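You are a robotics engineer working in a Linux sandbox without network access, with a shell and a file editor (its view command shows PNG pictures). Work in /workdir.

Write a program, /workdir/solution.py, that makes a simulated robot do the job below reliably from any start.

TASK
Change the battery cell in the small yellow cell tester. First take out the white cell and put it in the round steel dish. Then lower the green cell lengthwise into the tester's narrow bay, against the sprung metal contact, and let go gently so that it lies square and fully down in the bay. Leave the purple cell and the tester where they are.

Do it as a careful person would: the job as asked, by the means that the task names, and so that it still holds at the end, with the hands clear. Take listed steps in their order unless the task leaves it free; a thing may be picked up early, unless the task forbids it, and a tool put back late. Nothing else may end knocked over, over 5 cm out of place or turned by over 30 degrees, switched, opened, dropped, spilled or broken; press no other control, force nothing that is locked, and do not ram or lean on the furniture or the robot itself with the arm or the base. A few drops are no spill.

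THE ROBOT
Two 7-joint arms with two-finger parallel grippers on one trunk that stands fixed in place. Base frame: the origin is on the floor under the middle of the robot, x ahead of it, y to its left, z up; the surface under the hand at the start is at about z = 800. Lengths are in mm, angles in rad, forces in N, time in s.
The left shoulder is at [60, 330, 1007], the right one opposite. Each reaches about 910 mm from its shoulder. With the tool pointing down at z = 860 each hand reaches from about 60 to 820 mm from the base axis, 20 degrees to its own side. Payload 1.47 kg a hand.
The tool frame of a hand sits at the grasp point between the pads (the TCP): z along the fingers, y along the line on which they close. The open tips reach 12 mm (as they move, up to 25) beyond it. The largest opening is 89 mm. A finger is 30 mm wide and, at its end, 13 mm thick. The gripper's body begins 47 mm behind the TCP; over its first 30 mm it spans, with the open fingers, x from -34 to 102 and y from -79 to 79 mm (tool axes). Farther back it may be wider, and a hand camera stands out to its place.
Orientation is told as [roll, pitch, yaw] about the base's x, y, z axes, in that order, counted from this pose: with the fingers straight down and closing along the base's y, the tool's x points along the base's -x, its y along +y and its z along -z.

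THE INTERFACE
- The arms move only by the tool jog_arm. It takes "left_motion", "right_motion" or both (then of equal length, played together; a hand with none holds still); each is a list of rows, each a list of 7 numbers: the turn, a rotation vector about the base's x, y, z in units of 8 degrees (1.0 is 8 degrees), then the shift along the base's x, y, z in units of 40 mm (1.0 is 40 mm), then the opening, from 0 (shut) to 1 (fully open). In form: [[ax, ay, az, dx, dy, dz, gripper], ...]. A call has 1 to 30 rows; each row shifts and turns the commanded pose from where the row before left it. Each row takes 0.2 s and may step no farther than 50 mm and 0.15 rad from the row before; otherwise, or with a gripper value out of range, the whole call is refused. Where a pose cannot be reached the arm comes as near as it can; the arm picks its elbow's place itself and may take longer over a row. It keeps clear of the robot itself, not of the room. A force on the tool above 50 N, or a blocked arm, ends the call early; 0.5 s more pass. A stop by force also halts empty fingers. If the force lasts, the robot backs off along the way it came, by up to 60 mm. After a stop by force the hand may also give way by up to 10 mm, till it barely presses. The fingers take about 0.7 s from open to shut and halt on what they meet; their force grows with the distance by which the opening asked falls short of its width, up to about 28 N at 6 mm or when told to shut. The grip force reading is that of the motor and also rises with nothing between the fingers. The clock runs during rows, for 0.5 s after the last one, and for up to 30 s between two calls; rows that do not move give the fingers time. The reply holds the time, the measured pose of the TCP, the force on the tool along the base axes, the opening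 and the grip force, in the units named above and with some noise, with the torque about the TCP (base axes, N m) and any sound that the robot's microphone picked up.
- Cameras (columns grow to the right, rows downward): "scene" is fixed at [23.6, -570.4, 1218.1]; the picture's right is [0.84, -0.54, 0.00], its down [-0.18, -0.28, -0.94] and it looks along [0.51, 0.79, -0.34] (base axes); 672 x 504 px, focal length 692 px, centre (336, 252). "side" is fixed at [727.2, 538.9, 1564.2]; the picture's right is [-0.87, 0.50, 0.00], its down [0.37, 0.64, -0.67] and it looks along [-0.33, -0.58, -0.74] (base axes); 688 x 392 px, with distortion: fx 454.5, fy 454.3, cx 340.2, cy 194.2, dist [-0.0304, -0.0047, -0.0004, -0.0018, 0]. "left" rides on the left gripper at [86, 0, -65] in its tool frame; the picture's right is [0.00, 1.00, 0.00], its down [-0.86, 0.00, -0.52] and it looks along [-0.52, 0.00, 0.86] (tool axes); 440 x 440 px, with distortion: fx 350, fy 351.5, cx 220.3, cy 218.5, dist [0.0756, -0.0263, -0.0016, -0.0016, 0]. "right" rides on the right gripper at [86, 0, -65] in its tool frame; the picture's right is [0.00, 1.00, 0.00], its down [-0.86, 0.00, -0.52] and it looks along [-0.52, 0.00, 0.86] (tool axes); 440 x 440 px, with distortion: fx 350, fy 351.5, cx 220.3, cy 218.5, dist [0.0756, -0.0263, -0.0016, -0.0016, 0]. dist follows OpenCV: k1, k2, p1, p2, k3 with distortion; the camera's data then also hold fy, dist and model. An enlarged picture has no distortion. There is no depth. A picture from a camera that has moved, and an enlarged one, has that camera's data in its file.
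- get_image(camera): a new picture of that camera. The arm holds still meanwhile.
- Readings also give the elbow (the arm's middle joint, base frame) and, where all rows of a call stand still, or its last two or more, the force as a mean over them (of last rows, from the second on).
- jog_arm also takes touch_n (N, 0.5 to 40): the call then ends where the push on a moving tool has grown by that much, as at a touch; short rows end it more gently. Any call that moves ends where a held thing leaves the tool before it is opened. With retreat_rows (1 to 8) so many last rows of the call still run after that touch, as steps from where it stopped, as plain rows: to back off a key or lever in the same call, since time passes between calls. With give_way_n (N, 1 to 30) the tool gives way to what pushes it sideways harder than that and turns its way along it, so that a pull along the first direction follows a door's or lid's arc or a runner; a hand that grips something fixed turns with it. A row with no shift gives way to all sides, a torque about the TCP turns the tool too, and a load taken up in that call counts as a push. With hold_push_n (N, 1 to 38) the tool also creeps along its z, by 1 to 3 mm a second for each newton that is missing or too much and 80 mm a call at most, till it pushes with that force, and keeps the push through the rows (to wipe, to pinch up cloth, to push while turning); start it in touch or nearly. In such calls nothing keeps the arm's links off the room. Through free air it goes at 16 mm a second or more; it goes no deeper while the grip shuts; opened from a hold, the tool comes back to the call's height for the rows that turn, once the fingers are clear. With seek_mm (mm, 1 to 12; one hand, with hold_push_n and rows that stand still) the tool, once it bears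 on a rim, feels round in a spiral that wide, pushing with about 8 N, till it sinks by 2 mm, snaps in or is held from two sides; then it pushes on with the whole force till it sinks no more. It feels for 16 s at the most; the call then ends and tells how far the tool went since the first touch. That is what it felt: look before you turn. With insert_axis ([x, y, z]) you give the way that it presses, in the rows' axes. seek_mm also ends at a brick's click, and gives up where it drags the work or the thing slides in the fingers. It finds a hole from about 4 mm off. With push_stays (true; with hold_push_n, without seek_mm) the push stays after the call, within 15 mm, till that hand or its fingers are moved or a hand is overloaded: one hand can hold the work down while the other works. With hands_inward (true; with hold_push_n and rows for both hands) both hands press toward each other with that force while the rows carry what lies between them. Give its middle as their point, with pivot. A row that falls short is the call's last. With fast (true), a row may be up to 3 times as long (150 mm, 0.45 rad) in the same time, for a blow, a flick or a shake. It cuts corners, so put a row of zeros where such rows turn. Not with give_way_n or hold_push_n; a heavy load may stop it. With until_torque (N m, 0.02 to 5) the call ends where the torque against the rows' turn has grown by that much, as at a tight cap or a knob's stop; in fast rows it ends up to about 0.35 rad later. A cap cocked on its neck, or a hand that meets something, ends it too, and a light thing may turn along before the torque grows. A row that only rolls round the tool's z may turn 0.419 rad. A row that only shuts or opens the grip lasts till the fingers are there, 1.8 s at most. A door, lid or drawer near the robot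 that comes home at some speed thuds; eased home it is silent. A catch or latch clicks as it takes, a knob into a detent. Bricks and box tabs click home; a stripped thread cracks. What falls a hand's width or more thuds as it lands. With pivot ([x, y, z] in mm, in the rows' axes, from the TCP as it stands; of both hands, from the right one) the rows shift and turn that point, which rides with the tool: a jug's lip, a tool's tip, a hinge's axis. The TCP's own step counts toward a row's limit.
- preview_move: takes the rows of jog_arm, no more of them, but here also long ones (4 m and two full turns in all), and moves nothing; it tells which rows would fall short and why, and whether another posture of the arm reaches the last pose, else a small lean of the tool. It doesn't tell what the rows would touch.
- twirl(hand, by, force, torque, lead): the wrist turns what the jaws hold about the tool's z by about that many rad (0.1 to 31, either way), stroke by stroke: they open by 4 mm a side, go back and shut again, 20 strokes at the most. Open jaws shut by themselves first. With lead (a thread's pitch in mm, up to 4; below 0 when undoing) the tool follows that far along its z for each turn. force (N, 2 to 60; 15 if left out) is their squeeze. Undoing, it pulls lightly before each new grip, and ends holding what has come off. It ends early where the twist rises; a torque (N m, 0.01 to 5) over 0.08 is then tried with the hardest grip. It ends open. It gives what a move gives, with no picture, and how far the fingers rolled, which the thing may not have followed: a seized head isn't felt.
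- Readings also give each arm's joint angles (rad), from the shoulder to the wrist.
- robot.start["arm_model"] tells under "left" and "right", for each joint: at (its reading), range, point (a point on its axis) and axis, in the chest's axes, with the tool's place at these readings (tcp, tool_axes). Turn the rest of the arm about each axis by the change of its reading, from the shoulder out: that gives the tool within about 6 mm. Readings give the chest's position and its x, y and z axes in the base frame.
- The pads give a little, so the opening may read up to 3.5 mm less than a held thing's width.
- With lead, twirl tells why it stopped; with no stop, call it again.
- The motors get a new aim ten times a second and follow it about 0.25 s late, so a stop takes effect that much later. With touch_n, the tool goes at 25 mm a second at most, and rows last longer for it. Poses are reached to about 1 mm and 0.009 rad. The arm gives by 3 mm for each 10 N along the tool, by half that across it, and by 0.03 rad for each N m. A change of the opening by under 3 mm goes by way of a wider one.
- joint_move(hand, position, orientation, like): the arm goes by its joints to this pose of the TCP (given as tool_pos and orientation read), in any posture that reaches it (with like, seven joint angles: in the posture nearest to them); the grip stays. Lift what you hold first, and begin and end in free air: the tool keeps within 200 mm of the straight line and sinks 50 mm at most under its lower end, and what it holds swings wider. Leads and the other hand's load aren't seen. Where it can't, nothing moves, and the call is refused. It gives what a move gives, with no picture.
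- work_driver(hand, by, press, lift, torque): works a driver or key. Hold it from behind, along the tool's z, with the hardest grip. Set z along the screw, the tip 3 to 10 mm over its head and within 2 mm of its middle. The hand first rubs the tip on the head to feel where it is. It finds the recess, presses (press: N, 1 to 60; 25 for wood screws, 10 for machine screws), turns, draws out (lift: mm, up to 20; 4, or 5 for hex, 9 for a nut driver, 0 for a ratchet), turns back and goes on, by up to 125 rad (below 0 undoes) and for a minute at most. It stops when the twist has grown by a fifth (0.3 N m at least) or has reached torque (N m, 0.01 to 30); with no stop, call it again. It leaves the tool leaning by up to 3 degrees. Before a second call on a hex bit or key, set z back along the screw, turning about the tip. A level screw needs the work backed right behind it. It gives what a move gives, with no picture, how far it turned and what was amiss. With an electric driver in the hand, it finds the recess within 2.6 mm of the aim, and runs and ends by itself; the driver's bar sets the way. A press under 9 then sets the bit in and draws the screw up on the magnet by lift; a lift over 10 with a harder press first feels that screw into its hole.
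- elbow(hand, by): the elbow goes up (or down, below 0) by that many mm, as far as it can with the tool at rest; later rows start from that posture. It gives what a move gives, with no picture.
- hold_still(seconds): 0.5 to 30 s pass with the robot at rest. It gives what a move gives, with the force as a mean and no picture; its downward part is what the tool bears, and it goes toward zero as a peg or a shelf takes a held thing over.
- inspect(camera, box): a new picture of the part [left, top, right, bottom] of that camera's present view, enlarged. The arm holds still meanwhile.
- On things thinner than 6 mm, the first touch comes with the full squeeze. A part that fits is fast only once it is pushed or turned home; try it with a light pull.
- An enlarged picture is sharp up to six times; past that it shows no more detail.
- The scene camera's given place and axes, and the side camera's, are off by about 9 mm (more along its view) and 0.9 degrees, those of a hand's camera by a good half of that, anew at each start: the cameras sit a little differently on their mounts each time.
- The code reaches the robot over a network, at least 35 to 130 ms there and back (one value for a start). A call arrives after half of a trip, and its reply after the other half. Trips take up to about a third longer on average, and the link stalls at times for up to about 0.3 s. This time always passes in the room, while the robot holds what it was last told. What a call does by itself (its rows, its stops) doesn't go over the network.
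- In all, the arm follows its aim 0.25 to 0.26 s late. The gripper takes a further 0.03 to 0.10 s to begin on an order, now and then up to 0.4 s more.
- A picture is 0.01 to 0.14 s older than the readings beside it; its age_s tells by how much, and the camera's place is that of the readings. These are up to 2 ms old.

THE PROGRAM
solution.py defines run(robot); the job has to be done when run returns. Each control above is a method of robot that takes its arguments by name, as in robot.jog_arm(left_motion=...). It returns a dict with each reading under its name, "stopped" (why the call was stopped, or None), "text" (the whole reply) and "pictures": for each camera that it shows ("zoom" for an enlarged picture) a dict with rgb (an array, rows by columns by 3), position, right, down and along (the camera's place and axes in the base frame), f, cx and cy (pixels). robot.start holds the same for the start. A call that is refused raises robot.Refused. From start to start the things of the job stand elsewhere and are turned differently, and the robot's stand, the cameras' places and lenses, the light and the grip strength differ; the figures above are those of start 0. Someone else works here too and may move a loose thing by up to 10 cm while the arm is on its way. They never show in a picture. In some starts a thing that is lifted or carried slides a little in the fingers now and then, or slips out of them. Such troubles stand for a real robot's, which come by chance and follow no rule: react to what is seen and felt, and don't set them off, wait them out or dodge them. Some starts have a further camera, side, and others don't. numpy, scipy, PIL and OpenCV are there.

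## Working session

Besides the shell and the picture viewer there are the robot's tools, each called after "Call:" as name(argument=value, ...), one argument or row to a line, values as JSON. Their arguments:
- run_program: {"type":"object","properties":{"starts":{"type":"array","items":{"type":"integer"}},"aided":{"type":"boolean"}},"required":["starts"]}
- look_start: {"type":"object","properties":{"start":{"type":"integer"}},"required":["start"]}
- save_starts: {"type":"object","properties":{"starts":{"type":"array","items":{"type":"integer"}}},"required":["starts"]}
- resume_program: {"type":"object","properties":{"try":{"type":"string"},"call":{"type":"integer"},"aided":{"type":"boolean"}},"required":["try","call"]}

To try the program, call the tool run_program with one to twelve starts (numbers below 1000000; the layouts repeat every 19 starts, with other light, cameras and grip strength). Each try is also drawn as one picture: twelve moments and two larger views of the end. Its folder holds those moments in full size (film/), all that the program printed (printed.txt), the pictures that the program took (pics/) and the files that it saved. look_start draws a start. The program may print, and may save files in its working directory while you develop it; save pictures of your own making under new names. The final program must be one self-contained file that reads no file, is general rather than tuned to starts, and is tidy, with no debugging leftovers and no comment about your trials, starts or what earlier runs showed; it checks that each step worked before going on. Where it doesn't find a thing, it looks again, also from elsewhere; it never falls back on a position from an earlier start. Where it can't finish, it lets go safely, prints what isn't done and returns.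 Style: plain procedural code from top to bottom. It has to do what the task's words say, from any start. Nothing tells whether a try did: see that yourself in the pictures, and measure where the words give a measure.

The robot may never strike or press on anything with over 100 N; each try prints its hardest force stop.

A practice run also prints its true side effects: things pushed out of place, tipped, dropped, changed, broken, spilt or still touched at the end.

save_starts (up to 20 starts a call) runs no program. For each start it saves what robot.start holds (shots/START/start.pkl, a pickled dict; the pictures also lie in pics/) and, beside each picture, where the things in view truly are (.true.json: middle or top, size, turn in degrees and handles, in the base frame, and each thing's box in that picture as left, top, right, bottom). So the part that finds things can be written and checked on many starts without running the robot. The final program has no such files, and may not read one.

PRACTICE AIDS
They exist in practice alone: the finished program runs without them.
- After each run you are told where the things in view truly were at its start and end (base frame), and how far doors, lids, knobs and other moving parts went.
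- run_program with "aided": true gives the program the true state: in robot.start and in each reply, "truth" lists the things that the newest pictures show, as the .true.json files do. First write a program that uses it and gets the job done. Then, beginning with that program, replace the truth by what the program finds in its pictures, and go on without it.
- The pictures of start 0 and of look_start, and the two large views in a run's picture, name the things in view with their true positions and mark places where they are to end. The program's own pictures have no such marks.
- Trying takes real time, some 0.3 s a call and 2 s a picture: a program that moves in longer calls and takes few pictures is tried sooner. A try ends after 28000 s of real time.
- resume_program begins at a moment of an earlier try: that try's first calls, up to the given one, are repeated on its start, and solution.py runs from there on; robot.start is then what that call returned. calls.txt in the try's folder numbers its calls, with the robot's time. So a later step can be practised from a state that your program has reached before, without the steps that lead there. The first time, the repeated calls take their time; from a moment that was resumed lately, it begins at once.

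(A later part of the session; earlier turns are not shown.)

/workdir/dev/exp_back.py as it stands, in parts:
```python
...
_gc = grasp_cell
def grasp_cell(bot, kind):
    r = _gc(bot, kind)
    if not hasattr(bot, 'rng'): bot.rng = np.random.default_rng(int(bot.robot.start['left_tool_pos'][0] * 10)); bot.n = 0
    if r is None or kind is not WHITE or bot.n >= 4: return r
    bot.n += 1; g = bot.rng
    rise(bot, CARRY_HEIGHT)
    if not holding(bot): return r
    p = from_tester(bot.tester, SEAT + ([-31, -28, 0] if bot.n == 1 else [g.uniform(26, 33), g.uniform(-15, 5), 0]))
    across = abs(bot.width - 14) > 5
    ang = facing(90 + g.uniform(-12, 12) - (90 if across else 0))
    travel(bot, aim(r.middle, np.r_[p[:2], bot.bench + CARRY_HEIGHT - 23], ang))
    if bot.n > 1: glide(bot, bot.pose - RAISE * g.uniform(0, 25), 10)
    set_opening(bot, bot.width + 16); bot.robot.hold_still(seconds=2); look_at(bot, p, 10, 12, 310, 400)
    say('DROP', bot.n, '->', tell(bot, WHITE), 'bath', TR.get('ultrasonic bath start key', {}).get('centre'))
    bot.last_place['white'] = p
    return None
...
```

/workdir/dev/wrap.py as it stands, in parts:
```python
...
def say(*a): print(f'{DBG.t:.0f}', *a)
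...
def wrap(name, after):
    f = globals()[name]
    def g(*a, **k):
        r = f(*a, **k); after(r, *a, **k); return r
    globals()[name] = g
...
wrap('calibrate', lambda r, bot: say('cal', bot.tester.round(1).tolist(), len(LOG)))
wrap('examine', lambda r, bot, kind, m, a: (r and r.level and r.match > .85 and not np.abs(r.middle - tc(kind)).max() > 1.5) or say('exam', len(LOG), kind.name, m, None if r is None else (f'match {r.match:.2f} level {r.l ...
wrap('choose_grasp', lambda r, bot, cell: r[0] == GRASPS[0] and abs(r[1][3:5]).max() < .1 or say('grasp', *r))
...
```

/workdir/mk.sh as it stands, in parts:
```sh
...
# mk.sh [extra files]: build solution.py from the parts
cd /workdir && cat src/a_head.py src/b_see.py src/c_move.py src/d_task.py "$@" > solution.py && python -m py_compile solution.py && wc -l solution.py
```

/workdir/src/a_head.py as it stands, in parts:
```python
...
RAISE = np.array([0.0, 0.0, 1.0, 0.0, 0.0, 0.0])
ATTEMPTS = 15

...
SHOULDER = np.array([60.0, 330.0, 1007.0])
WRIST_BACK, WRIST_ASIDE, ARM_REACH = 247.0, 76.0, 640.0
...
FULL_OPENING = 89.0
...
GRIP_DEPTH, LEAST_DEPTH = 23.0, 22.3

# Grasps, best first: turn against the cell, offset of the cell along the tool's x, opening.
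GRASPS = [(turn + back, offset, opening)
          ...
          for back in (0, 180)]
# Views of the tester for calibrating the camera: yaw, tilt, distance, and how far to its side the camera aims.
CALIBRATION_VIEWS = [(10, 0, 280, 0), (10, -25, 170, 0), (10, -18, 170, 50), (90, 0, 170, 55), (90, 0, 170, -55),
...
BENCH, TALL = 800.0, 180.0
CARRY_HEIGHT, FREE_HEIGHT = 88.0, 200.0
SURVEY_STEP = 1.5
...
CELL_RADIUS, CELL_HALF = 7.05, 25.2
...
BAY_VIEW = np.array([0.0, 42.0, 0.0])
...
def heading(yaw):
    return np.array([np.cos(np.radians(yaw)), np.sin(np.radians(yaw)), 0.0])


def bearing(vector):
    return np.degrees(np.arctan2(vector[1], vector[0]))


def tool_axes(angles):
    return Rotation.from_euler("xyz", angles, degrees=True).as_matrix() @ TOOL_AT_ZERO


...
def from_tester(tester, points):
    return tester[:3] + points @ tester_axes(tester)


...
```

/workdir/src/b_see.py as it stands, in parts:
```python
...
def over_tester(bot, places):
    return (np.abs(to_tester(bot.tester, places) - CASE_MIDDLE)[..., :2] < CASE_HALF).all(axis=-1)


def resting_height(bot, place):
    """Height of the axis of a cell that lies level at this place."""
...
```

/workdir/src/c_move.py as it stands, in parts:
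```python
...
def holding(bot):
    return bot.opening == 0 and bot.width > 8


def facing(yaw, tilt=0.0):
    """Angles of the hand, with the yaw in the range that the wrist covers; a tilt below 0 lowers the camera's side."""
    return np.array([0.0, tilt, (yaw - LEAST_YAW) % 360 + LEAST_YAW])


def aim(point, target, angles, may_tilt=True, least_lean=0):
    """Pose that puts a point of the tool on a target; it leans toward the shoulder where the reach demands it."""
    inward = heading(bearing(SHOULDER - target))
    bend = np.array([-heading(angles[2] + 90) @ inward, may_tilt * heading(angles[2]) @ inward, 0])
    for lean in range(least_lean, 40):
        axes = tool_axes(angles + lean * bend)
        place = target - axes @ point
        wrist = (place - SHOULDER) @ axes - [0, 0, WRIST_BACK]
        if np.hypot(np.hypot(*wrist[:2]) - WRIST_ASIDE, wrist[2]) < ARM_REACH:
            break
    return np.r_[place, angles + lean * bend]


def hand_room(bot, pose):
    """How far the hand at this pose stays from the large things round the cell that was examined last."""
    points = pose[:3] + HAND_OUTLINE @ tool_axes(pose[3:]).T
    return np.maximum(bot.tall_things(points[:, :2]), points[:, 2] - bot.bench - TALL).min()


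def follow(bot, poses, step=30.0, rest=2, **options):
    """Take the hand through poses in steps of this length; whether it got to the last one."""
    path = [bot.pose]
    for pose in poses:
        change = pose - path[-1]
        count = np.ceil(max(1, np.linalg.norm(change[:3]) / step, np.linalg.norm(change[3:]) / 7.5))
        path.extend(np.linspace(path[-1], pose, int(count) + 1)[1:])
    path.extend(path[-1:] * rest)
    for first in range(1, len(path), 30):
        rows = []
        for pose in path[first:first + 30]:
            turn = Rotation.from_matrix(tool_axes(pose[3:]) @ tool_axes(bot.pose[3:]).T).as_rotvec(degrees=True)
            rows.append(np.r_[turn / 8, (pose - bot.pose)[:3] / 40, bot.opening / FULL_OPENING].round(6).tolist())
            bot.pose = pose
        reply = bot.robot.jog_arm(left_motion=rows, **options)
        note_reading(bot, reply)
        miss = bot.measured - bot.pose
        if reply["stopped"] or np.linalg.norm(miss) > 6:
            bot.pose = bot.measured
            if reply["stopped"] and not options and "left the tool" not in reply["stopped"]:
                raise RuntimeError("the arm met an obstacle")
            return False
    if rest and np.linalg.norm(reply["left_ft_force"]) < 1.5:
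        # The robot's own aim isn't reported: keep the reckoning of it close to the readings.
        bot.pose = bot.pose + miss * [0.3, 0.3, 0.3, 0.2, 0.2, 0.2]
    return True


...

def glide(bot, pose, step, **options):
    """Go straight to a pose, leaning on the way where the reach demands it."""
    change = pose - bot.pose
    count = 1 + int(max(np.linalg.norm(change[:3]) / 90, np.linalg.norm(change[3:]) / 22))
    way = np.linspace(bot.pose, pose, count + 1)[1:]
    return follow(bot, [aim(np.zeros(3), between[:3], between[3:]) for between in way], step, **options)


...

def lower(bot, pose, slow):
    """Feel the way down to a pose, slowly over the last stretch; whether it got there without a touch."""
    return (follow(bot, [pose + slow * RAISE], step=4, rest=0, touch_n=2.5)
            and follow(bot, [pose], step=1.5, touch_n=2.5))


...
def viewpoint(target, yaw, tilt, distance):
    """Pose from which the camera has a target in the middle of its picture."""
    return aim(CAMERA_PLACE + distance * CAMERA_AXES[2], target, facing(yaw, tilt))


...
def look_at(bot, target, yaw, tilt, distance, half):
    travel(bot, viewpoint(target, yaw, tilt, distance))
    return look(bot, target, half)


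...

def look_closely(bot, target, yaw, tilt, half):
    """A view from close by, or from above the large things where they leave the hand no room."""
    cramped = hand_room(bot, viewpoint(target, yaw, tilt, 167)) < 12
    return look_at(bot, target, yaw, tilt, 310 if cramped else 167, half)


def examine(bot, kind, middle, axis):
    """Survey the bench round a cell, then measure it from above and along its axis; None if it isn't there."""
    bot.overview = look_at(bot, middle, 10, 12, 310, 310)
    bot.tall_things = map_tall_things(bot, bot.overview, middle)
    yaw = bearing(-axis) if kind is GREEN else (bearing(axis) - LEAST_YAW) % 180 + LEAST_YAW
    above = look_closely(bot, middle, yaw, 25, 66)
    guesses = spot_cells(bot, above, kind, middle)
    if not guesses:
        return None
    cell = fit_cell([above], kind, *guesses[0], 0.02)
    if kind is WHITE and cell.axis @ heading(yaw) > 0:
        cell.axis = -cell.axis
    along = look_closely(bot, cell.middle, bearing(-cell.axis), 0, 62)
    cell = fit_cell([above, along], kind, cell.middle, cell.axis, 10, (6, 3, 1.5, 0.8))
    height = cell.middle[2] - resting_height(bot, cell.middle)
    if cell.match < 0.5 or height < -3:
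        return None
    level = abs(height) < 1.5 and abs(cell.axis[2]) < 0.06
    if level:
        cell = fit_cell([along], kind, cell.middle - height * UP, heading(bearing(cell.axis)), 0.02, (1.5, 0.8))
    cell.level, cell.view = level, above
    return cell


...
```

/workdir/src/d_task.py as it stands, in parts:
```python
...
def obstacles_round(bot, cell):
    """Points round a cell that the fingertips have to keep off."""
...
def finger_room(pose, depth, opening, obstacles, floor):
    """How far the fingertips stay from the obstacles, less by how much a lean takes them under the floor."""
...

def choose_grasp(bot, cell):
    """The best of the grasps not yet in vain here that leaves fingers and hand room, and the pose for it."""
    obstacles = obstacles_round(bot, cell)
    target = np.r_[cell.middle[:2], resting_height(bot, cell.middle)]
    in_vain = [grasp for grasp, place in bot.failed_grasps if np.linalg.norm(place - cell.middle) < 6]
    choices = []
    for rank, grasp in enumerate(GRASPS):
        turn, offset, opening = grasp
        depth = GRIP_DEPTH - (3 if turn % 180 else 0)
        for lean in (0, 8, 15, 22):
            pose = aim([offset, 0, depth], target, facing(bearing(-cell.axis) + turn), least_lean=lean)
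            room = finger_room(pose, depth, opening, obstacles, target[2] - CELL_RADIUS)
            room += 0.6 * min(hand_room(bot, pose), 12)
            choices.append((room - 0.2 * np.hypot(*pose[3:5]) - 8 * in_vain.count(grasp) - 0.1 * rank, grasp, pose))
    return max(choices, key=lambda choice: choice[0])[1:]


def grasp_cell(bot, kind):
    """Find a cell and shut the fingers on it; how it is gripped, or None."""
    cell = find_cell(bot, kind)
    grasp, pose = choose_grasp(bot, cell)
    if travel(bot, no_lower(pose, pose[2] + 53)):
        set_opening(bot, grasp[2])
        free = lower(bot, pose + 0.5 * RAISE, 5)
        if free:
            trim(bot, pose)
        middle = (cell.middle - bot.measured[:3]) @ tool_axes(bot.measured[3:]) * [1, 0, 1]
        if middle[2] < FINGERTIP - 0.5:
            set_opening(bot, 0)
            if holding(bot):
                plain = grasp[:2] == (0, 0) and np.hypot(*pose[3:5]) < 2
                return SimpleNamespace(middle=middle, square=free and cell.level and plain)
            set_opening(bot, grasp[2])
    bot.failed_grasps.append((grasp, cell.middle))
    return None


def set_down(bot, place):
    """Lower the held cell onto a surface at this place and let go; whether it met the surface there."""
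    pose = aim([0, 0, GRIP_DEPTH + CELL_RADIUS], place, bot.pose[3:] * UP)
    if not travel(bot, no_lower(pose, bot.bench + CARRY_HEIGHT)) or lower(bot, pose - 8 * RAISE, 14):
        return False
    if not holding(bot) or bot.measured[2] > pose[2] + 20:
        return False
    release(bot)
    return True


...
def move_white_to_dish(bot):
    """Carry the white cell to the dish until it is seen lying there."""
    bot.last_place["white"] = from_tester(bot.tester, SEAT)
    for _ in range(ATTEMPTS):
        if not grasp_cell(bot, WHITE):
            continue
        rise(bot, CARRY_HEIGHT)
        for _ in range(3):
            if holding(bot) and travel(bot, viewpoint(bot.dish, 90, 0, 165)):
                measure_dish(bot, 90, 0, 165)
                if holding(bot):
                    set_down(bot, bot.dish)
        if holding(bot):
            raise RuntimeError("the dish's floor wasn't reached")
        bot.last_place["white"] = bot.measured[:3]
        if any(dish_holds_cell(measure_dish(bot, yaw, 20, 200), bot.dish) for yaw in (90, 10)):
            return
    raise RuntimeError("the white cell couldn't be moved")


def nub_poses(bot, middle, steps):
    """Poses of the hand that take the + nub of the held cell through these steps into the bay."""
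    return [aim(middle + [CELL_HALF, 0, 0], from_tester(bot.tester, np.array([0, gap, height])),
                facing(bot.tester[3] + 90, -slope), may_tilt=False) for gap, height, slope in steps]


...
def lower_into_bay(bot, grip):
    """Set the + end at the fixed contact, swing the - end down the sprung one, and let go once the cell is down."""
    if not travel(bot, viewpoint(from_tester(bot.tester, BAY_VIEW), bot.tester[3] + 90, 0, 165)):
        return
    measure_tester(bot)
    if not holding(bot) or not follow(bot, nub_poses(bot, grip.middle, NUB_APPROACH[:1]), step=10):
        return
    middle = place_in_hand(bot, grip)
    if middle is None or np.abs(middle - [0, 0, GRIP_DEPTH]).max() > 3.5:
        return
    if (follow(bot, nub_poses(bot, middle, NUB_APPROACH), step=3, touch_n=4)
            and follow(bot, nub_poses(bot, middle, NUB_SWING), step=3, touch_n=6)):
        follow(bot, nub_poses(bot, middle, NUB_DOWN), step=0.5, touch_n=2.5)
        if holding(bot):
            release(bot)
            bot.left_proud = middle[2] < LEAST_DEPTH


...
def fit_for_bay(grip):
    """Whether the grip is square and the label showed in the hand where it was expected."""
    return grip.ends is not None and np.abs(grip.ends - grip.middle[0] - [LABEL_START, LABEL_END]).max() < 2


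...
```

Call:
run_program(
  starts=[0,1,9],
  aided=true,
)

```text
start 0: the program ran to its end; ended at 683 s after 289 calls; force stops 0; side effects: none; picture: runs/024_start0/film.png
truly, at the start (base frame, mm): white battery cell middle [689.0, 171.0, 823.0], turned -90.0 degrees; dish top [360.0, -51.0, 814.0], turned 128.0 degrees; green battery cell middle [570.0, 121.0, 807.0], turned -24.0 degrees; tester bay top [669.0, 171.0, 816.0], turned -90.0 degrees; kitchen scale tare button middle [514.0, 385.0, 819.0], slid to -0.0 (shut 0.0, open 2.0); steel parts dish middle [360.0, -51.0, 821.0], turned 128.0 degrees; grey resin ball cup middle [620.0, 270.0, 806.0], turned -90.0 degrees; kitchen scale middle [600.0, 440.0, 809.0], turned -90.0 degrees; sprung contact middle [669.0, 195.0, 824.0], slid to -0.0 (shut 0.0, open 5.0); cell tester key middle [638.0, 142.0, 818.0], slid to -0.0 (shut 0.0, open 2.0); cell tester middle [660.0, 170.0, 814.0], turned -90.0 degrees; white resin ball cup middle [700.0, 280.0, 806.0], turned -90.0 degrees; lab beaker middle [710.0, -95.0, 847.0], turned -90.0 degrees; purple battery cell middle [659.0, 50.0, 807.0], turned -90.0 degrees; curing time dial middle [772.0, 315.0, 826.0], turned to 0.0 degrees (shut 0.0, open 180.0)
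truly, at the end (base frame, mm): white battery cell middle [714.0, 145.0, 807.0], turned 107.0 degrees; dish top [360.0, -51.0, 814.0], turned 128.0 degrees; green battery cell middle [570.0, 121.0, 807.0], turned -24.0 degrees; tester bay top [670.0, 171.0, 816.0], turned -91.0 degrees; steel parts dish middle [360.0, -51.0, 821.0], turned 128.0 degrees; cell tester key middle [639.0, 141.0, 818.0], slid to -0.0 (shut 0.0, open 2.0); purple battery cell middle [659.0, 50.0, 807.0], turned -90.0 degrees; cell tester middle [661.0, 169.0, 814.0], turned -91.0 degrees; sprung contact middle [670.0, 194.0, 824.0], slid to -0.0 (shut 0.0, open 5.0); lab beaker middle [710.0, -95.0, 847.0], turned -90.0 degrees; grey resin ball cup middle [620.0, 270.0, 806.0], turned -90.0 degrees; ultrasonic bath start key middle [818.0, 40.0, 867.0], slid to -0.0 (shut 0.0, open 2.0); white resin ball cup middle [700.0, 280.0, 806.0], turned -90.0 degrees; kitchen scale tare button middle [514.0, 385.0, 819.0], slid to -0.0 (shut 0.0, open 2.0)
truly, parts that move: kitchen scale tare button slides from 0 (shut) to 2 (open) mm: -0 at the start, -0 to -0 on the way, -0 at the end; sprung contact slides from 0 (shut) to 5 (open) mm: -0 at the start, -0 to -0 on the way, -0 at the end; cell tester key slides from 0 (shut) to 2 (open) mm: -0 at the start, -0 to -0 on the way, -0 at the end; curing time dial turns from 0 (shut) to 180 (open) degrees: 0 at the start, 0 to 0 on the way, 0 at the end; ultrasonic bath start key slides from 0 (shut) to 2 (open) mm: -0 at the start, -0 to -0 on the way, -0 at the end; curing box start key slides from 0 (shut) to 2 (open) mm: -0 at the start, -0 to -0 on the way, -0 at the end; curing box lid turns from 0 (shut) to 100 (open) degrees: -0 at the start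, -0 to -0 on the way, -0 at the end; ultrasonic bath lid turns from 0 (shut) to 105 (open) degrees: 105 at the start, 105 to 105 on the way, 105 at the end
] w 24.6 
304 grip None 24.6
325 grasp (270, 10, 62) [723.4 146.8 827.1   0.    0.   17.3]
342 stop grasp_cell/grasp_cell/lower short [-0.9  0.   3.9] w 62.1 
342 grip None 62.1
364 exam 43 white [714.5 143.6 807.1] ('match 0.79 level True err', '[-0.3 -1.5  0.1]', 'slope 0.0')
364 grasp (180, 24, 24) [720.9 120.6 830.1   0.    0.  287.4]
383 stop grasp_cell/grasp_cell/lower short [-0.3 -1.2  5.4] w 23.5 
383 grip None 23.5
408 exam 47 white [714.5 144.  807.1] ('match 0.82 level True err', '[ 0.  -1.3  0.1]', 'slope 0.0')
408 grasp (0, -24, 24) [721.1 120.8 830.1   0.    0.  107.3]
416 stop grasp_cell/grasp_cell/lower short [-0.2  0.3  5.4] w 23.5 
416 grip None 23.5
436 exam 51 white [714.4 143.8 807.1] ('match 0.79 level True err', '[ 0.1 -1.3  0.1]', 'slope 0.0')
436 grasp (0, 0, 22) [714.1 143.7 830.1   0.    0.  107.5]
442 stop grasp_cell/grasp_cell/lower short [ 0.7 -0.3  5.4] w 22.4 
442 grip None 22.4
462 exam 55 white [715.2 143.9 807.1] ('match 0.85 level True err', '[-0.1 -1.1  0.1]', 'slope 0.0')
462 grasp (180, 0, 22) [713.9 143.9 830.1   0.    0.  287.3]
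482 stop grasp_cell/grasp_cell/lower short [ 0.2 -0.5  5.5] w 21.8 
482 grip None 21.8
508 exam 59 white [714.3 143.8 807.1] ('match 0.82 level True err', '[-0.1 -1.3  0.1]', 'slope 0.0')
508 grasp (90, -10, 62) [720.7 147.5 828.1   4.4   6.7 197.3]
508    hand room 11
524 stop grasp_cell/grasp_cell/lower short [-0.8  0.   7.5] w 61.3 
524 grip None 61.3
547 exam 63 white [714.8 143.9 807.1] ('match 0.80 level True err', '[ 0.1 -1.2  0.1]', 'slope 0.0')
547 grasp (270, 0, 62) [714.1 143.8 827.1   0.    0.   17.2]
564 stop grasp_cell/grasp_cell/lower short [0.5 0.4 3.8] w 61.6 
564 grip None 61.6
586 exam 67 white [714.8 144.1 807.1] ('match 0.83 level True err', '[-0.  -1.1  0.1]', 'slope 0.0')
586 grasp (90, 0, 62) [711.3 144.7 826.9   4.4   6.7 197.2]
602 stop grasp_cell/grasp_cell/lower short [ 0.8 -0.7  8.5] w 61.7 
602 grip None 61.7
625 exam 71 white [714.9 143.8 807.1] ('match 0.79 level True err', '[-0.2 -1.3  0.1]', 'slope 0.0')
631 stop grasp_cell/grasp_cell/lower short [ 0.  -0.9  5.2] w 30.2 
631 grip None 30.2
652 exam 75 white [714.7 144.2 807.1] ('match 0.82 level True err', '[-0.2 -1.2  0.1]', 'slope 0.0')
652 grasp (180, 0, 30) [713.8 143.8 830.1   0.    0.  287.4]
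671 stop grasp_cell/grasp_cell/lower short [0.5 0.1 5.3] w 29.7 
671 grip None 29.7
Not done: put the white cell in the dish; seat the green cell in the tester's bay (the white cell couldn't be moved).
683 end 75

start 1: the program ran to its end; ended at 660 s after 293 calls; force stops 0; side effects: none; picture: runs/024_start1/film.png
truly, at the start (base frame, mm): white battery cell middle [739.0, 221.0, 823.0], turned -90.0 degrees; dish top [507.0, -52.0, 814.0], turned -111.0 degrees; green battery cell middle [627.0, 165.0, 807.0], turned 17.0 degrees; tester bay top [719.0, 221.0, 816.0], turned -90.0 degrees; steel parts dish middle [507.0, -52.0, 821.0], turned -111.0 degrees; kitchen scale tare button middle [564.0, 435.0, 819.0], slid to -0.0 (shut 0.0, open 2.0); lab beaker middle [760.0, -45.0, 847.0], turned -90.0 degrees
truly, at the end (base frame, mm): white battery cell middle [856.0, 228.0, 807.0], turned 107.0 degrees; dish top [507.0, -52.0, 814.0], turned -111.0 degrees; green battery cell middle [626.0, 163.0, 807.0], turned 17.0 degrees; tester bay top [721.0, 221.0, 816.0], turned -90.0 degrees; steel parts dish middle [507.0, -52.0, 821.0], turned -111.0 degrees; purple battery cell middle [709.0, 100.0, 807.0], turned -90.0 degrees; cell tester key middle [690.0, 191.0, 818.0], slid to -0.0 (shut 0.0, open 2.0); lab beaker middle [760.0, -45.0, 847.0], turned -90.0 degrees; cell tester middle [712.0, 219.0, 814.0], turned -90.0 degrees; sprung contact middle [721.0, 245.0, 824.0], slid to -0.0 (shut 0.0, open 5.0); grey resin ball cup middle [670.0, 320.0, 806.0], turned -90.0 degrees; ultrasonic bath start key middle [868.0, 90.0, 867.0], slid to -0.0 (shut 0.0, open 2.0)
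truly, parts that move: kitchen scale tare button slides from 0 (shut) to 2 (open) mm: -0 at the start, -0 to -0 on the way, -0 at the end; cell tester key slides from 0 (shut) to 2 (open) mm: -0 at the start, -0 to -0 on the way, -0 at the end; sprung contact slides from 0 (shut) to 5 (open) mm: -0 at the start, -0 to -0 on the way, -0 at the end; ultrasonic bath start key slides from 0 (shut) to 2 (open) mm: -0 at the start, -0 to -0 on the way, -0 at the end; curing time dial turns from 0 (shut) to 180 (open) degrees: 0 at the start, 0 to 0 on the way, 0 at the end; curing box start key slides from 0 (shut) to 2 (open) mm: -0 at the start, -0 to -0 on the way, -0 at the end; curing box lid turns from 0 (shut) to 100 (open) degrees: -0 at the start, -0 to -0 on the way, -0 at the end; ultrasonic bath lid turns from 0 (shut) to 105 (open) degrees: 105 at the start, 105 to 105 on the way, 105 at the end
27.4 807.2] ('match 0.82 level True err', '[ 0.2 -0.6  0.2]', 'slope -0.0')
343 grasp (180, -12, 24) [845.2 239.6 827.3  17.2  -8.  287.5]
343    hand room 11
362 stop grasp_cell/grasp_cell/lower short [ 0.2 -1.2  4. ] w 23.5 
362 grip None 23.5
385 exam 46 white [857.4 227.2 807.2] ('match 0.80 level True err', '[ 0.3 -0.8  0.2]', 'slope -0.0')
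385 grasp (180, -24, 24) [842.1 250.7 826.   16.3  -7.6 287.5]
405 stop grasp_cell/grasp_cell/lower short [ 0.6 -0.8  5.1] w 24.6 
405 grip None 24.6
428 exam 50 white [857.2 227.1 807.2] ('match 0.80 level True err', '[ 0.  -0.9  0.2]', 'slope 0.0')
428 grasp (0, 0, 22) [848.3 228.  828.9 -18.2   8.4 107.4]
428    hand room 1
442 stop grasp_cell/grasp_cell/lower short [0.1 0.9 2.4] w 21.4 
442 grip None 21.4
457 exam 54 white [857.4 227.4 807.2] ('match 0.78 level True err', '[ 0.1 -0.8  0.2]', 'slope 0.0')
457 grasp (180, 0, 22) [848.3 228.1 828.9  18.1  -8.4 287.5]
457    hand room 1
477 stop grasp_cell/grasp_cell/lower short [-0.1 -0.6  2.5] w 22.5 
477 grip None 22.5
500 exam 58 white [858.2 227.3 807.2] ('match 0.84 level False err', '[ 0.5  0.3 -2.1]', 'slope -0.7')
500 grasp (180, 0, 30) [848.4 229.2 828.7  19.   -8.9 287.6]
500    hand room 3
519 stop grasp_cell/grasp_cell/lower short [-0.5 -1.3  4. ] w 29.6 
519 grip None 29.6
542 exam 62 white [857.6 227.4 807.2] ('match 0.79 level True err', '[ 0.1 -0.5  0.2]', 'slope 0.0')
542 grasp (0, 12, 24) [845.1 239.7 827.3 -17.2   8.  107.6]
542    hand room 2
555 stop grasp_cell/grasp_cell/lower short [-0.2  0.6  4.2] w 24.4 
555 grip None 24.4
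570 exam 66 white [857.7 226.9 807.2] ('match 0.82 level True err', '[-0.1 -0.8  0.2]', 'slope 0.0')
570 grasp (0, 24, 24) [841.7 250.7 826.  -16.3   7.6 107.5]
570    hand room 5
583 stop grasp_cell/grasp_cell/lower short [-0.5  0.9  0.1] w 23.6 
583 grip None 23.6
599 exam 70 white [857.3 227.1 807.2] ('match 0.80 level True err', '[ 0.2 -1.   0.2]', 'slope 0.0')
599 grasp (0, 0, 30) [848.4 227.9 828.9 -18.2   8.4 107.4]
599    hand room 1
613 stop grasp_cell/grasp_cell/lower short [-0.2  0.3  3.4] w 29.8 
613 grip None 29.8
628 exam 74 white [857.9 227.2 807.2] ('match 0.82 level True err', '[ 0.3 -0.4  0.2]', 'slope -0.0')
628 grasp (180, -12, 24) [845.3 239.8 827.3  17.2  -8.  287.6]
628    hand room 12
648 stop grasp_cell/grasp_cell/lower short [ 0.8 -0.3  4.2] w 23.6 
648 grip None 23.6
Not done: put the white cell in the dish; seat the green cell in the tester's bay (the white cell couldn't be moved).
660 end 74

start 9: the program ran to its end; ended at 187 s after 91 calls; force stops 0; side effects: none; picture: runs/024_start9/film.png
truly, at the start (base frame, mm): white battery cell middle [689.0, 121.0, 823.0], turned -90.0 degrees; dish top [439.0, -63.0, 814.0], turned -162.0 degrees; green battery cell middle [581.0, 37.0, 807.0], turned 152.0 degrees; tester bay top [669.0, 121.0, 816.0], turned -90.0 degrees; kitchen scale tare button middle [514.0, 335.0, 819.0], slid to -0.0 (shut 0.0, open 2.0); kitchen scale middle [600.0, 390.0, 809.0], turned -90.0 degrees; steel parts dish middle [439.0, -63.0, 821.0], turned -162.0 degrees; grey resin ball cup middle [620.0, 220.0, 806.0], turned -90.0 degrees; sprung contact middle [669.0, 145.0, 824.0], slid to -0.0 (shut 0.0, open 5.0); white resin ball cup middle [700.0, 230.0, 806.0], turned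 -90.0 degrees; cell tester key middle [638.0, 92.0, 818.0], slid to -0.0 (shut 0.0, open 2.0); cell tester middle [660.0, 120.0, 814.0], turned -90.0 degrees; curing time dial middle [772.0, 265.0, 826.0], turned to 0.0 degrees (shut 0.0, open 180.0); curing box start key middle [778.0, 320.0, 825.0], slid to -0.0 (shut 0.0, open 2.0); curing box lid middle [863.0, 320.0, 975.0], turned to -0.0 degrees (shut 0.0, open 100.0); gamepad back shell middle [525.0, 637.0, 821.0], turned -90.0 degrees
truly, at the end (base frame, mm): white battery cell middle [955.0, 200.0, 807.0], turned -60.0 degrees; dish top [439.0, -63.0, 814.0], turned -162.0 degrees; green battery cell middle [581.0, 37.0, 807.0], turned 152.0 degrees; tester bay top [669.0, 121.0, 816.0], turned -90.0 degrees; cell tester key middle [638.0, 92.0, 818.0], slid to -0.0 (shut 0.0, open 2.0); purple battery cell middle [659.0, 0.0, 807.0], turned -90.0 degrees; sprung contact middle [669.0, 145.0, 824.0], slid to -0.0 (shut 0.0, open 5.0); cell tester middle [660.0, 120.0, 814.0], turned -90.0 degrees; lab beaker middle [710.0, -145.0, 847.0], turned -90.0 degrees; steel parts dish middle [439.0, -63.0, 821.0], turned -162.0 degrees; grey resin ball cup middle [620.0, 220.0, 806.0], turned -90.0 degrees; ultrasonic bath middle [880.0, 30.0, 860.0], turned -90.0 degrees; white resin ball cup middle [700.0, 230.0, 806.0], turned -90.0 degrees; curing time dial middle [772.0, 265.0, 826.0], turned to 0.0 degrees (shut 0.0, open 180.0); curing box lid middle [863.0, 320.0, 975.0], turned to -0.0 degrees (shut 0.0, open 100.0); kitchen scale tare button middle [514.0, 335.0, 819.0], slid to -0.0 (shut 0.0, open 2.0)
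truly, parts that move: kitchen scale tare button slides from 0 (shut) to 2 (open) mm: -0 at the start, -0 to -0 on the way, -0 at the end; sprung contact slides from 0 (shut) to 5 (open) mm: -0 at the start, -0 to -0 on the way, -0 at the end; cell tester key slides from 0 (shut) to 2 (open) mm: -0 at the start, -0 to -0 on the way, -0 at the end; curing time dial turns from 0 (shut) to 180 (open) degrees: 0 at the start, 0 to 0 on the way, 0 at the end; curing box start key slides from 0 (shut) to 2 (open) mm: -0 at the start, -0 to -0 on the way, -0 at the end; curing box lid turns from 0 (shut) to 100 (open) degrees: -0 at the start, -0 to -0 on the way, -0 at the end; ultrasonic bath start key slides from 0 (shut) to 2 (open) mm: -0 at the start, -0 to -0 on the way, -0 at the end; ultrasonic bath lid turns from 0 (shut) to 105 (open) degrees: 105 at the start, 105 to 105 on the way, 105 at the end
72 cal [669.2, 94.1, 816.0, -0.0] 10
120 stop grasp_cell/rise/glide short [-1.1 -0.5 -0. ] w 0.0 SLIP
130 dish empty
140 dish empty
157 exam 22 white [699.8 226.5 807.1] None
166 stop examine/travel/glide short [-1.1  0.5 30.7] w 88.9 
176 grasp (0, -24, 24) [951.5 182.4 834.9 -30.7  24.  119.7]
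176    hand room -24
181 stop grasp_cell/travel/glide short [-0.4  1.  80.7] w 88.4 
182 stop grasp_cell/travel/glide short [ -1.2  -1.1 -13.6] w 88.4 UNREACHED
182 grip None 88.4
183 stop travel/rise/glide short [ -1.2   1.  -28.5] w 88.4 UNREACHED
Not done: put the white cell in the dish; seat the green cell in the tester's bay (row 1 steps farther than a row can; nothing moved).
187 stop withdraw/travel/glide short [126.6 -28.2 -29.3] w 88.4 UNREACHED
187 end 26
```

```bash
cd /workdir && python - <<'EOF'
def sub(p,a,b):
    p='src/'+p+'.py'; s=open(p).read(); assert a in s,(p,a); open(p,'w').write(s.replace(a,b))
def between(p,a,b,new):
    p='src/'+p+'.py'; s=open(p).read(); i=s.index(a); j=s.index(b,i); open(p,'w').write(s[:i]+new+s[j:])
between('a_head','# Grasps, best first','# Views of the tester','''# Grasps by the sides and by the ends, best first: turn against the cell, offset of the cell along the tool's x,
# opening, and depth of the cell's axis beyond the TCP.
SIDE_GRASPS = [(0, 0, 30, GRIP_DEPTH)] + [(0, offset, 22, GRIP_DEPTH) for offset in (0, 12, -12, 24, -24)]
END_GRASPS = [(turn, offset, 60, 20.0) for turn in (90, 75, 105) for offset in (0, 6, -6, 11, -11)]
GRASPS = [(turn + back, *rest) for turn, *rest in SIDE_GRASPS + END_GRASPS for back in (0, 180)]
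''')
sub('a_head','CARRY_HEIGHT, FREE_HEIGHT = 88.0, 200.0','OVER_TESTER_HEIGHT, CARRY_HEIGHT, FREE_HEIGHT = 70.0, 88.0, 200.0')
between('c_move','def aim(','def hand_room','''def overreach(pose):
    """How much farther from the shoulder the wrist would be than the arm can take it."""
    wrist = (pose[:3] - SHOULDER) @ tool_axes(pose[3:]) - [0, 0, WRIST_BACK]
    return max(0.0, np.hypot(np.hypot(*wrist[:2]) - WRIST_ASIDE, wrist[2]) - ARM_REACH)


def aim(point, target, angles, roll=True, pitch=True, least_lean=0):
    """Pose that puts a point of the tool on a target; it leans toward the shoulder where the reach demands it."""
    inward = heading(bearing(SHOULDER - target))
    bend = np.array([roll * -heading(angles[2] + 90) @ inward, pitch * heading(angles[2]) @ inward, 0])
    for lean in range(least_lean, 40):
        pose = np.r_[target - tool_axes(angles + lean * bend) @ point, angles + lean * bend]
        if not overreach(pose):
            break
    return pose


''')
sub('c_move','np.linalg.norm(change[3:]) / 7.5','np.linalg.norm(change[3:]) / 6.6')
between('c_move','def glide(','def lower(','''def glide(bot, poses, step, **options):
    """Go straight from pose to pose, leaning on the way where the reach demands it."""
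    way = [bot.pose]
    for pose in poses:
        change = pose - way[-1]
        count = 1 + int(max(np.linalg.norm(change[:3]) / 90, np.linalg.norm(change[3:]) / 19.5))
        way.extend(np.linspace(way[-1], pose, count + 1)[1:])
    return follow(bot, [aim(np.zeros(3), between[:3], between[3:]) for between in way[1:]], step, **options)


def no_lower(pose, height):
    return pose + RAISE * max(0.0, height - pose[2])


def carry(bot, pose):
    """Lift the held cell clear and take it, in the same motion, to a pose or to the carrying height above it."""
    clear = bot.bench + (OVER_TESTER_HEIGHT if over_tester(bot, bot.pose[:3]) else CARRY_HEIGHT)
    lift = [no_lower(bot.pose, height) for height in np.arange(clear, bot.pose[2] + 3, -10)[::-1]]
    return glide(bot, lift + [no_lower(pose, bot.bench + CARRY_HEIGHT)], 20)


def travel(bot, pose):
    """Go to a pose over the things on the bench; an empty hand opens fully on the way and feels its way down."""
    if holding(bot):
        return carry(bot, pose)
    far = np.hypot(*(pose - bot.pose)[:2]) > 60 or abs(pose[5] - bot.pose[5]) > 30
    clear = bot.bench + (FREE_HEIGHT if far else OVER_TESTER_HEIGHT)
    if bot.pose[2] < clear - 5:
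        glide(bot, [no_lower(bot.pose, clear)], 20)
    bot.opening = FULL_OPENING
    if far and not glide(bot, [no_lower(pose, clear)], 30):
        return False
    if far and pose[2] >= clear or glide(bot, [pose], 10, touch_n=4):
        return True
    glide(bot, [bot.pose + 15 * RAISE], 10)
    return False


''')
between('c_move','def look_closely','def examine','''def look_closely(bot, target, yaw, tilt, half):
    """A view from close by, or from above the large things where they leave the hand no room."""
    for distance in (167, 310, 380):
        if hand_room(bot, viewpoint(target, yaw, tilt, distance)) > 12:
            break
    return look_at(bot, target, yaw, tilt, distance, half)


''')
s=open('src/d_task.py').read().replace('may_tilt=False','pitch=False'); open('src/d_task.py','w').write(s)
between('d_task','def choose_grasp','def grasp_cell','''def choose_grasp(bot, cell):
    """The best of the grasps not yet in vain here that leaves fingers and hand room, and the pose for it."""
    obstacles = obstacles_round(bot, cell)
    target = np.r_[cell.middle[:2], resting_height(bot, cell.middle)]
    in_vain = [grasp for grasp, place in bot.failed_grasps if np.linalg.norm(place - cell.middle) < 6]
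    choices = []
    for rank, grasp in enumerate(GRASPS):
        turn, offset, opening, depth = grasp
        for lean in (0, 8, 15, 22):
            pose = aim([offset, 0, depth], target, facing(bearing(-cell.axis) + turn), roll=False, least_lean=lean)
            room = finger_room(pose, depth, opening, obstacles, target[2] - CELL_RADIUS)
            room += 0.6 * min(hand_room(bot, pose), 12) - overreach(pose)
            choices.append((room - 0.2 * abs(pose[4]) - 8 * in_vain.count(grasp) - 0.05 * rank, grasp, pose))
    merit, grasp, pose = max(choices, key=lambda choice: choice[0])
    if merit < -15:
        raise RuntimeError("the cell lies where the hand can't get at it")
    return grasp, pose


''')
sub('d_task',"np.hypot(*pose[3:5]) < 2","abs(pose[4]) < 2")
sub('d_task',"    if not travel(bot, no_lower(pose, bot.bench + CARRY_HEIGHT)) or lower(","    if not carry(bot, pose) or lower(")
sub('d_task','''        rise(bot, CARRY_HEIGHT)
        for _ in range(3):
            if holding(bot) and travel(bot, viewpoint(bot.dish, 90, 0, 165)):
''','''        for _ in range(3):
            if holding(bot) and carry(bot, viewpoint(bot.dish, 90, 0, 165)):
''')
sub('d_task','''        rise(bot, CARRY_HEIGHT)
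        if holding(bot) and fit_for_bay(grip):
''','''        if fit_for_bay(grip):
''')
sub('d_task',"    if not travel(bot, viewpoint(from_tester(bot.tester, BAY_VIEW)","    if not carry(bot, viewpoint(from_tester(bot.tester, BAY_VIEW)")
EOF
grep -n "rise(\|glide(" src/*.py | cut -c1-140
cat >> dev/wrap.py <<'EOF'
def rise(bot, c): glide(bot, [no_lower(bot.pose, bot.bench + c)], 10)
wrap('choose_grasp', lambda r, bot, cell: (hand_room(bot, r[1]) > 12 and finger_room(r[1], r[0][3], r[0][2], obstacles_round(bot, cell), resting_height(bot, cell.middle) - 7.05) > 2) or say('   room', round(hand_room(bot, r[1])), round(finger_room(r[1], r[0][3], r[0][2], obstacles_round(bot, cell), resting_height(bot, cell.middle) - 7.05), 1)))
EOF
sed -i "s/r.match > .85/r.match > .7/" dev/wrap.py
sed -i "/^wrap('choose_grasp'/d; s/glide(bot, bot.pose - RAISE \* g.uniform(0, 25), 10)/glide(bot, [bot.pose - RAISE * g.uniform(15, 32)], 10)/; s/if bot.n > 1: glide/glide/; s/\[-31, -28, 0\] if bot.n == 1 else //; s/^    rise(bot, CARRY_HEIGHT)$//; s/g.uniform(26, 33)/g.uniform(27, 36)/" dev/exp_back.py; sed -i 's/^ATTEMPTS = 15/ATTEMPTS = 15/' src/a_head.py; cat dev/exp_back.py | sed -n 5,22p
./mk.sh dev/wrap.py dev/exp_back.py && python dev/mock.py
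```

```text
src/c_move.py:85:def glide(bot, poses, step, **options):
src/c_move.py:103:    return glide(bot, lift + [no_lower(pose, bot.bench + CARRY_HEIGHT)], 20)
src/c_move.py:113:        glide(bot, [no_lower(bot.pose, clear)], 20)
src/c_move.py:115:    if far and not glide(bot, [no_lower(pose, clear)], 30):
src/c_move.py:117:    if far and pose[2] >= clear or glide(bot, [pose], 10, touch_n=4):
src/c_move.py:119:    glide(bot, [bot.pose + 15 * RAISE], 10)
def grasp_cell(bot, kind):
    r = _gc(bot, kind)
    if not hasattr(bot, 'rng'): bot.rng = np.random.default_rng(int(bot.robot.start['left_tool_pos'][0] * 10)); bot.n = 0
    if r is None or kind is not WHITE or bot.n >= 4: return r
    bot.n += 1; g = bot.rng

    if not holding(bot): return r
    p = from_tester(bot.tester, SEAT + ([g.uniform(27, 36), g.uniform(-15, 5), 0]))
    across = abs(bot.width - 14) > 5
    ang = facing(90 + g.uniform(-12, 12) - (90 if across else 0))
    travel(bot, aim(r.middle, np.r_[p[:2], bot.bench + CARRY_HEIGHT - 23], ang))
    glide(bot, [bot.pose - RAISE * g.uniform(15, 32)], 10)
    set_opening(bot, bot.width + 16); bot.robot.hold_still(seconds=2); look_at(bot, p, 10, 12, 310, 400)
    say('DROP', bot.n, '->', tell(bot, WHITE), 'bath', TR.get('ultrasonic bath start key', {}).get('centre'))
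    bot.last_place['white'] = p
    return None
def move_green_to_bay(bot): raise RuntimeError('test ends here')
1044 solution.py
Not done: put the white cell in the dish; seat the green cell in the tester's bay (the tester wasn't found).
40 end 14
```

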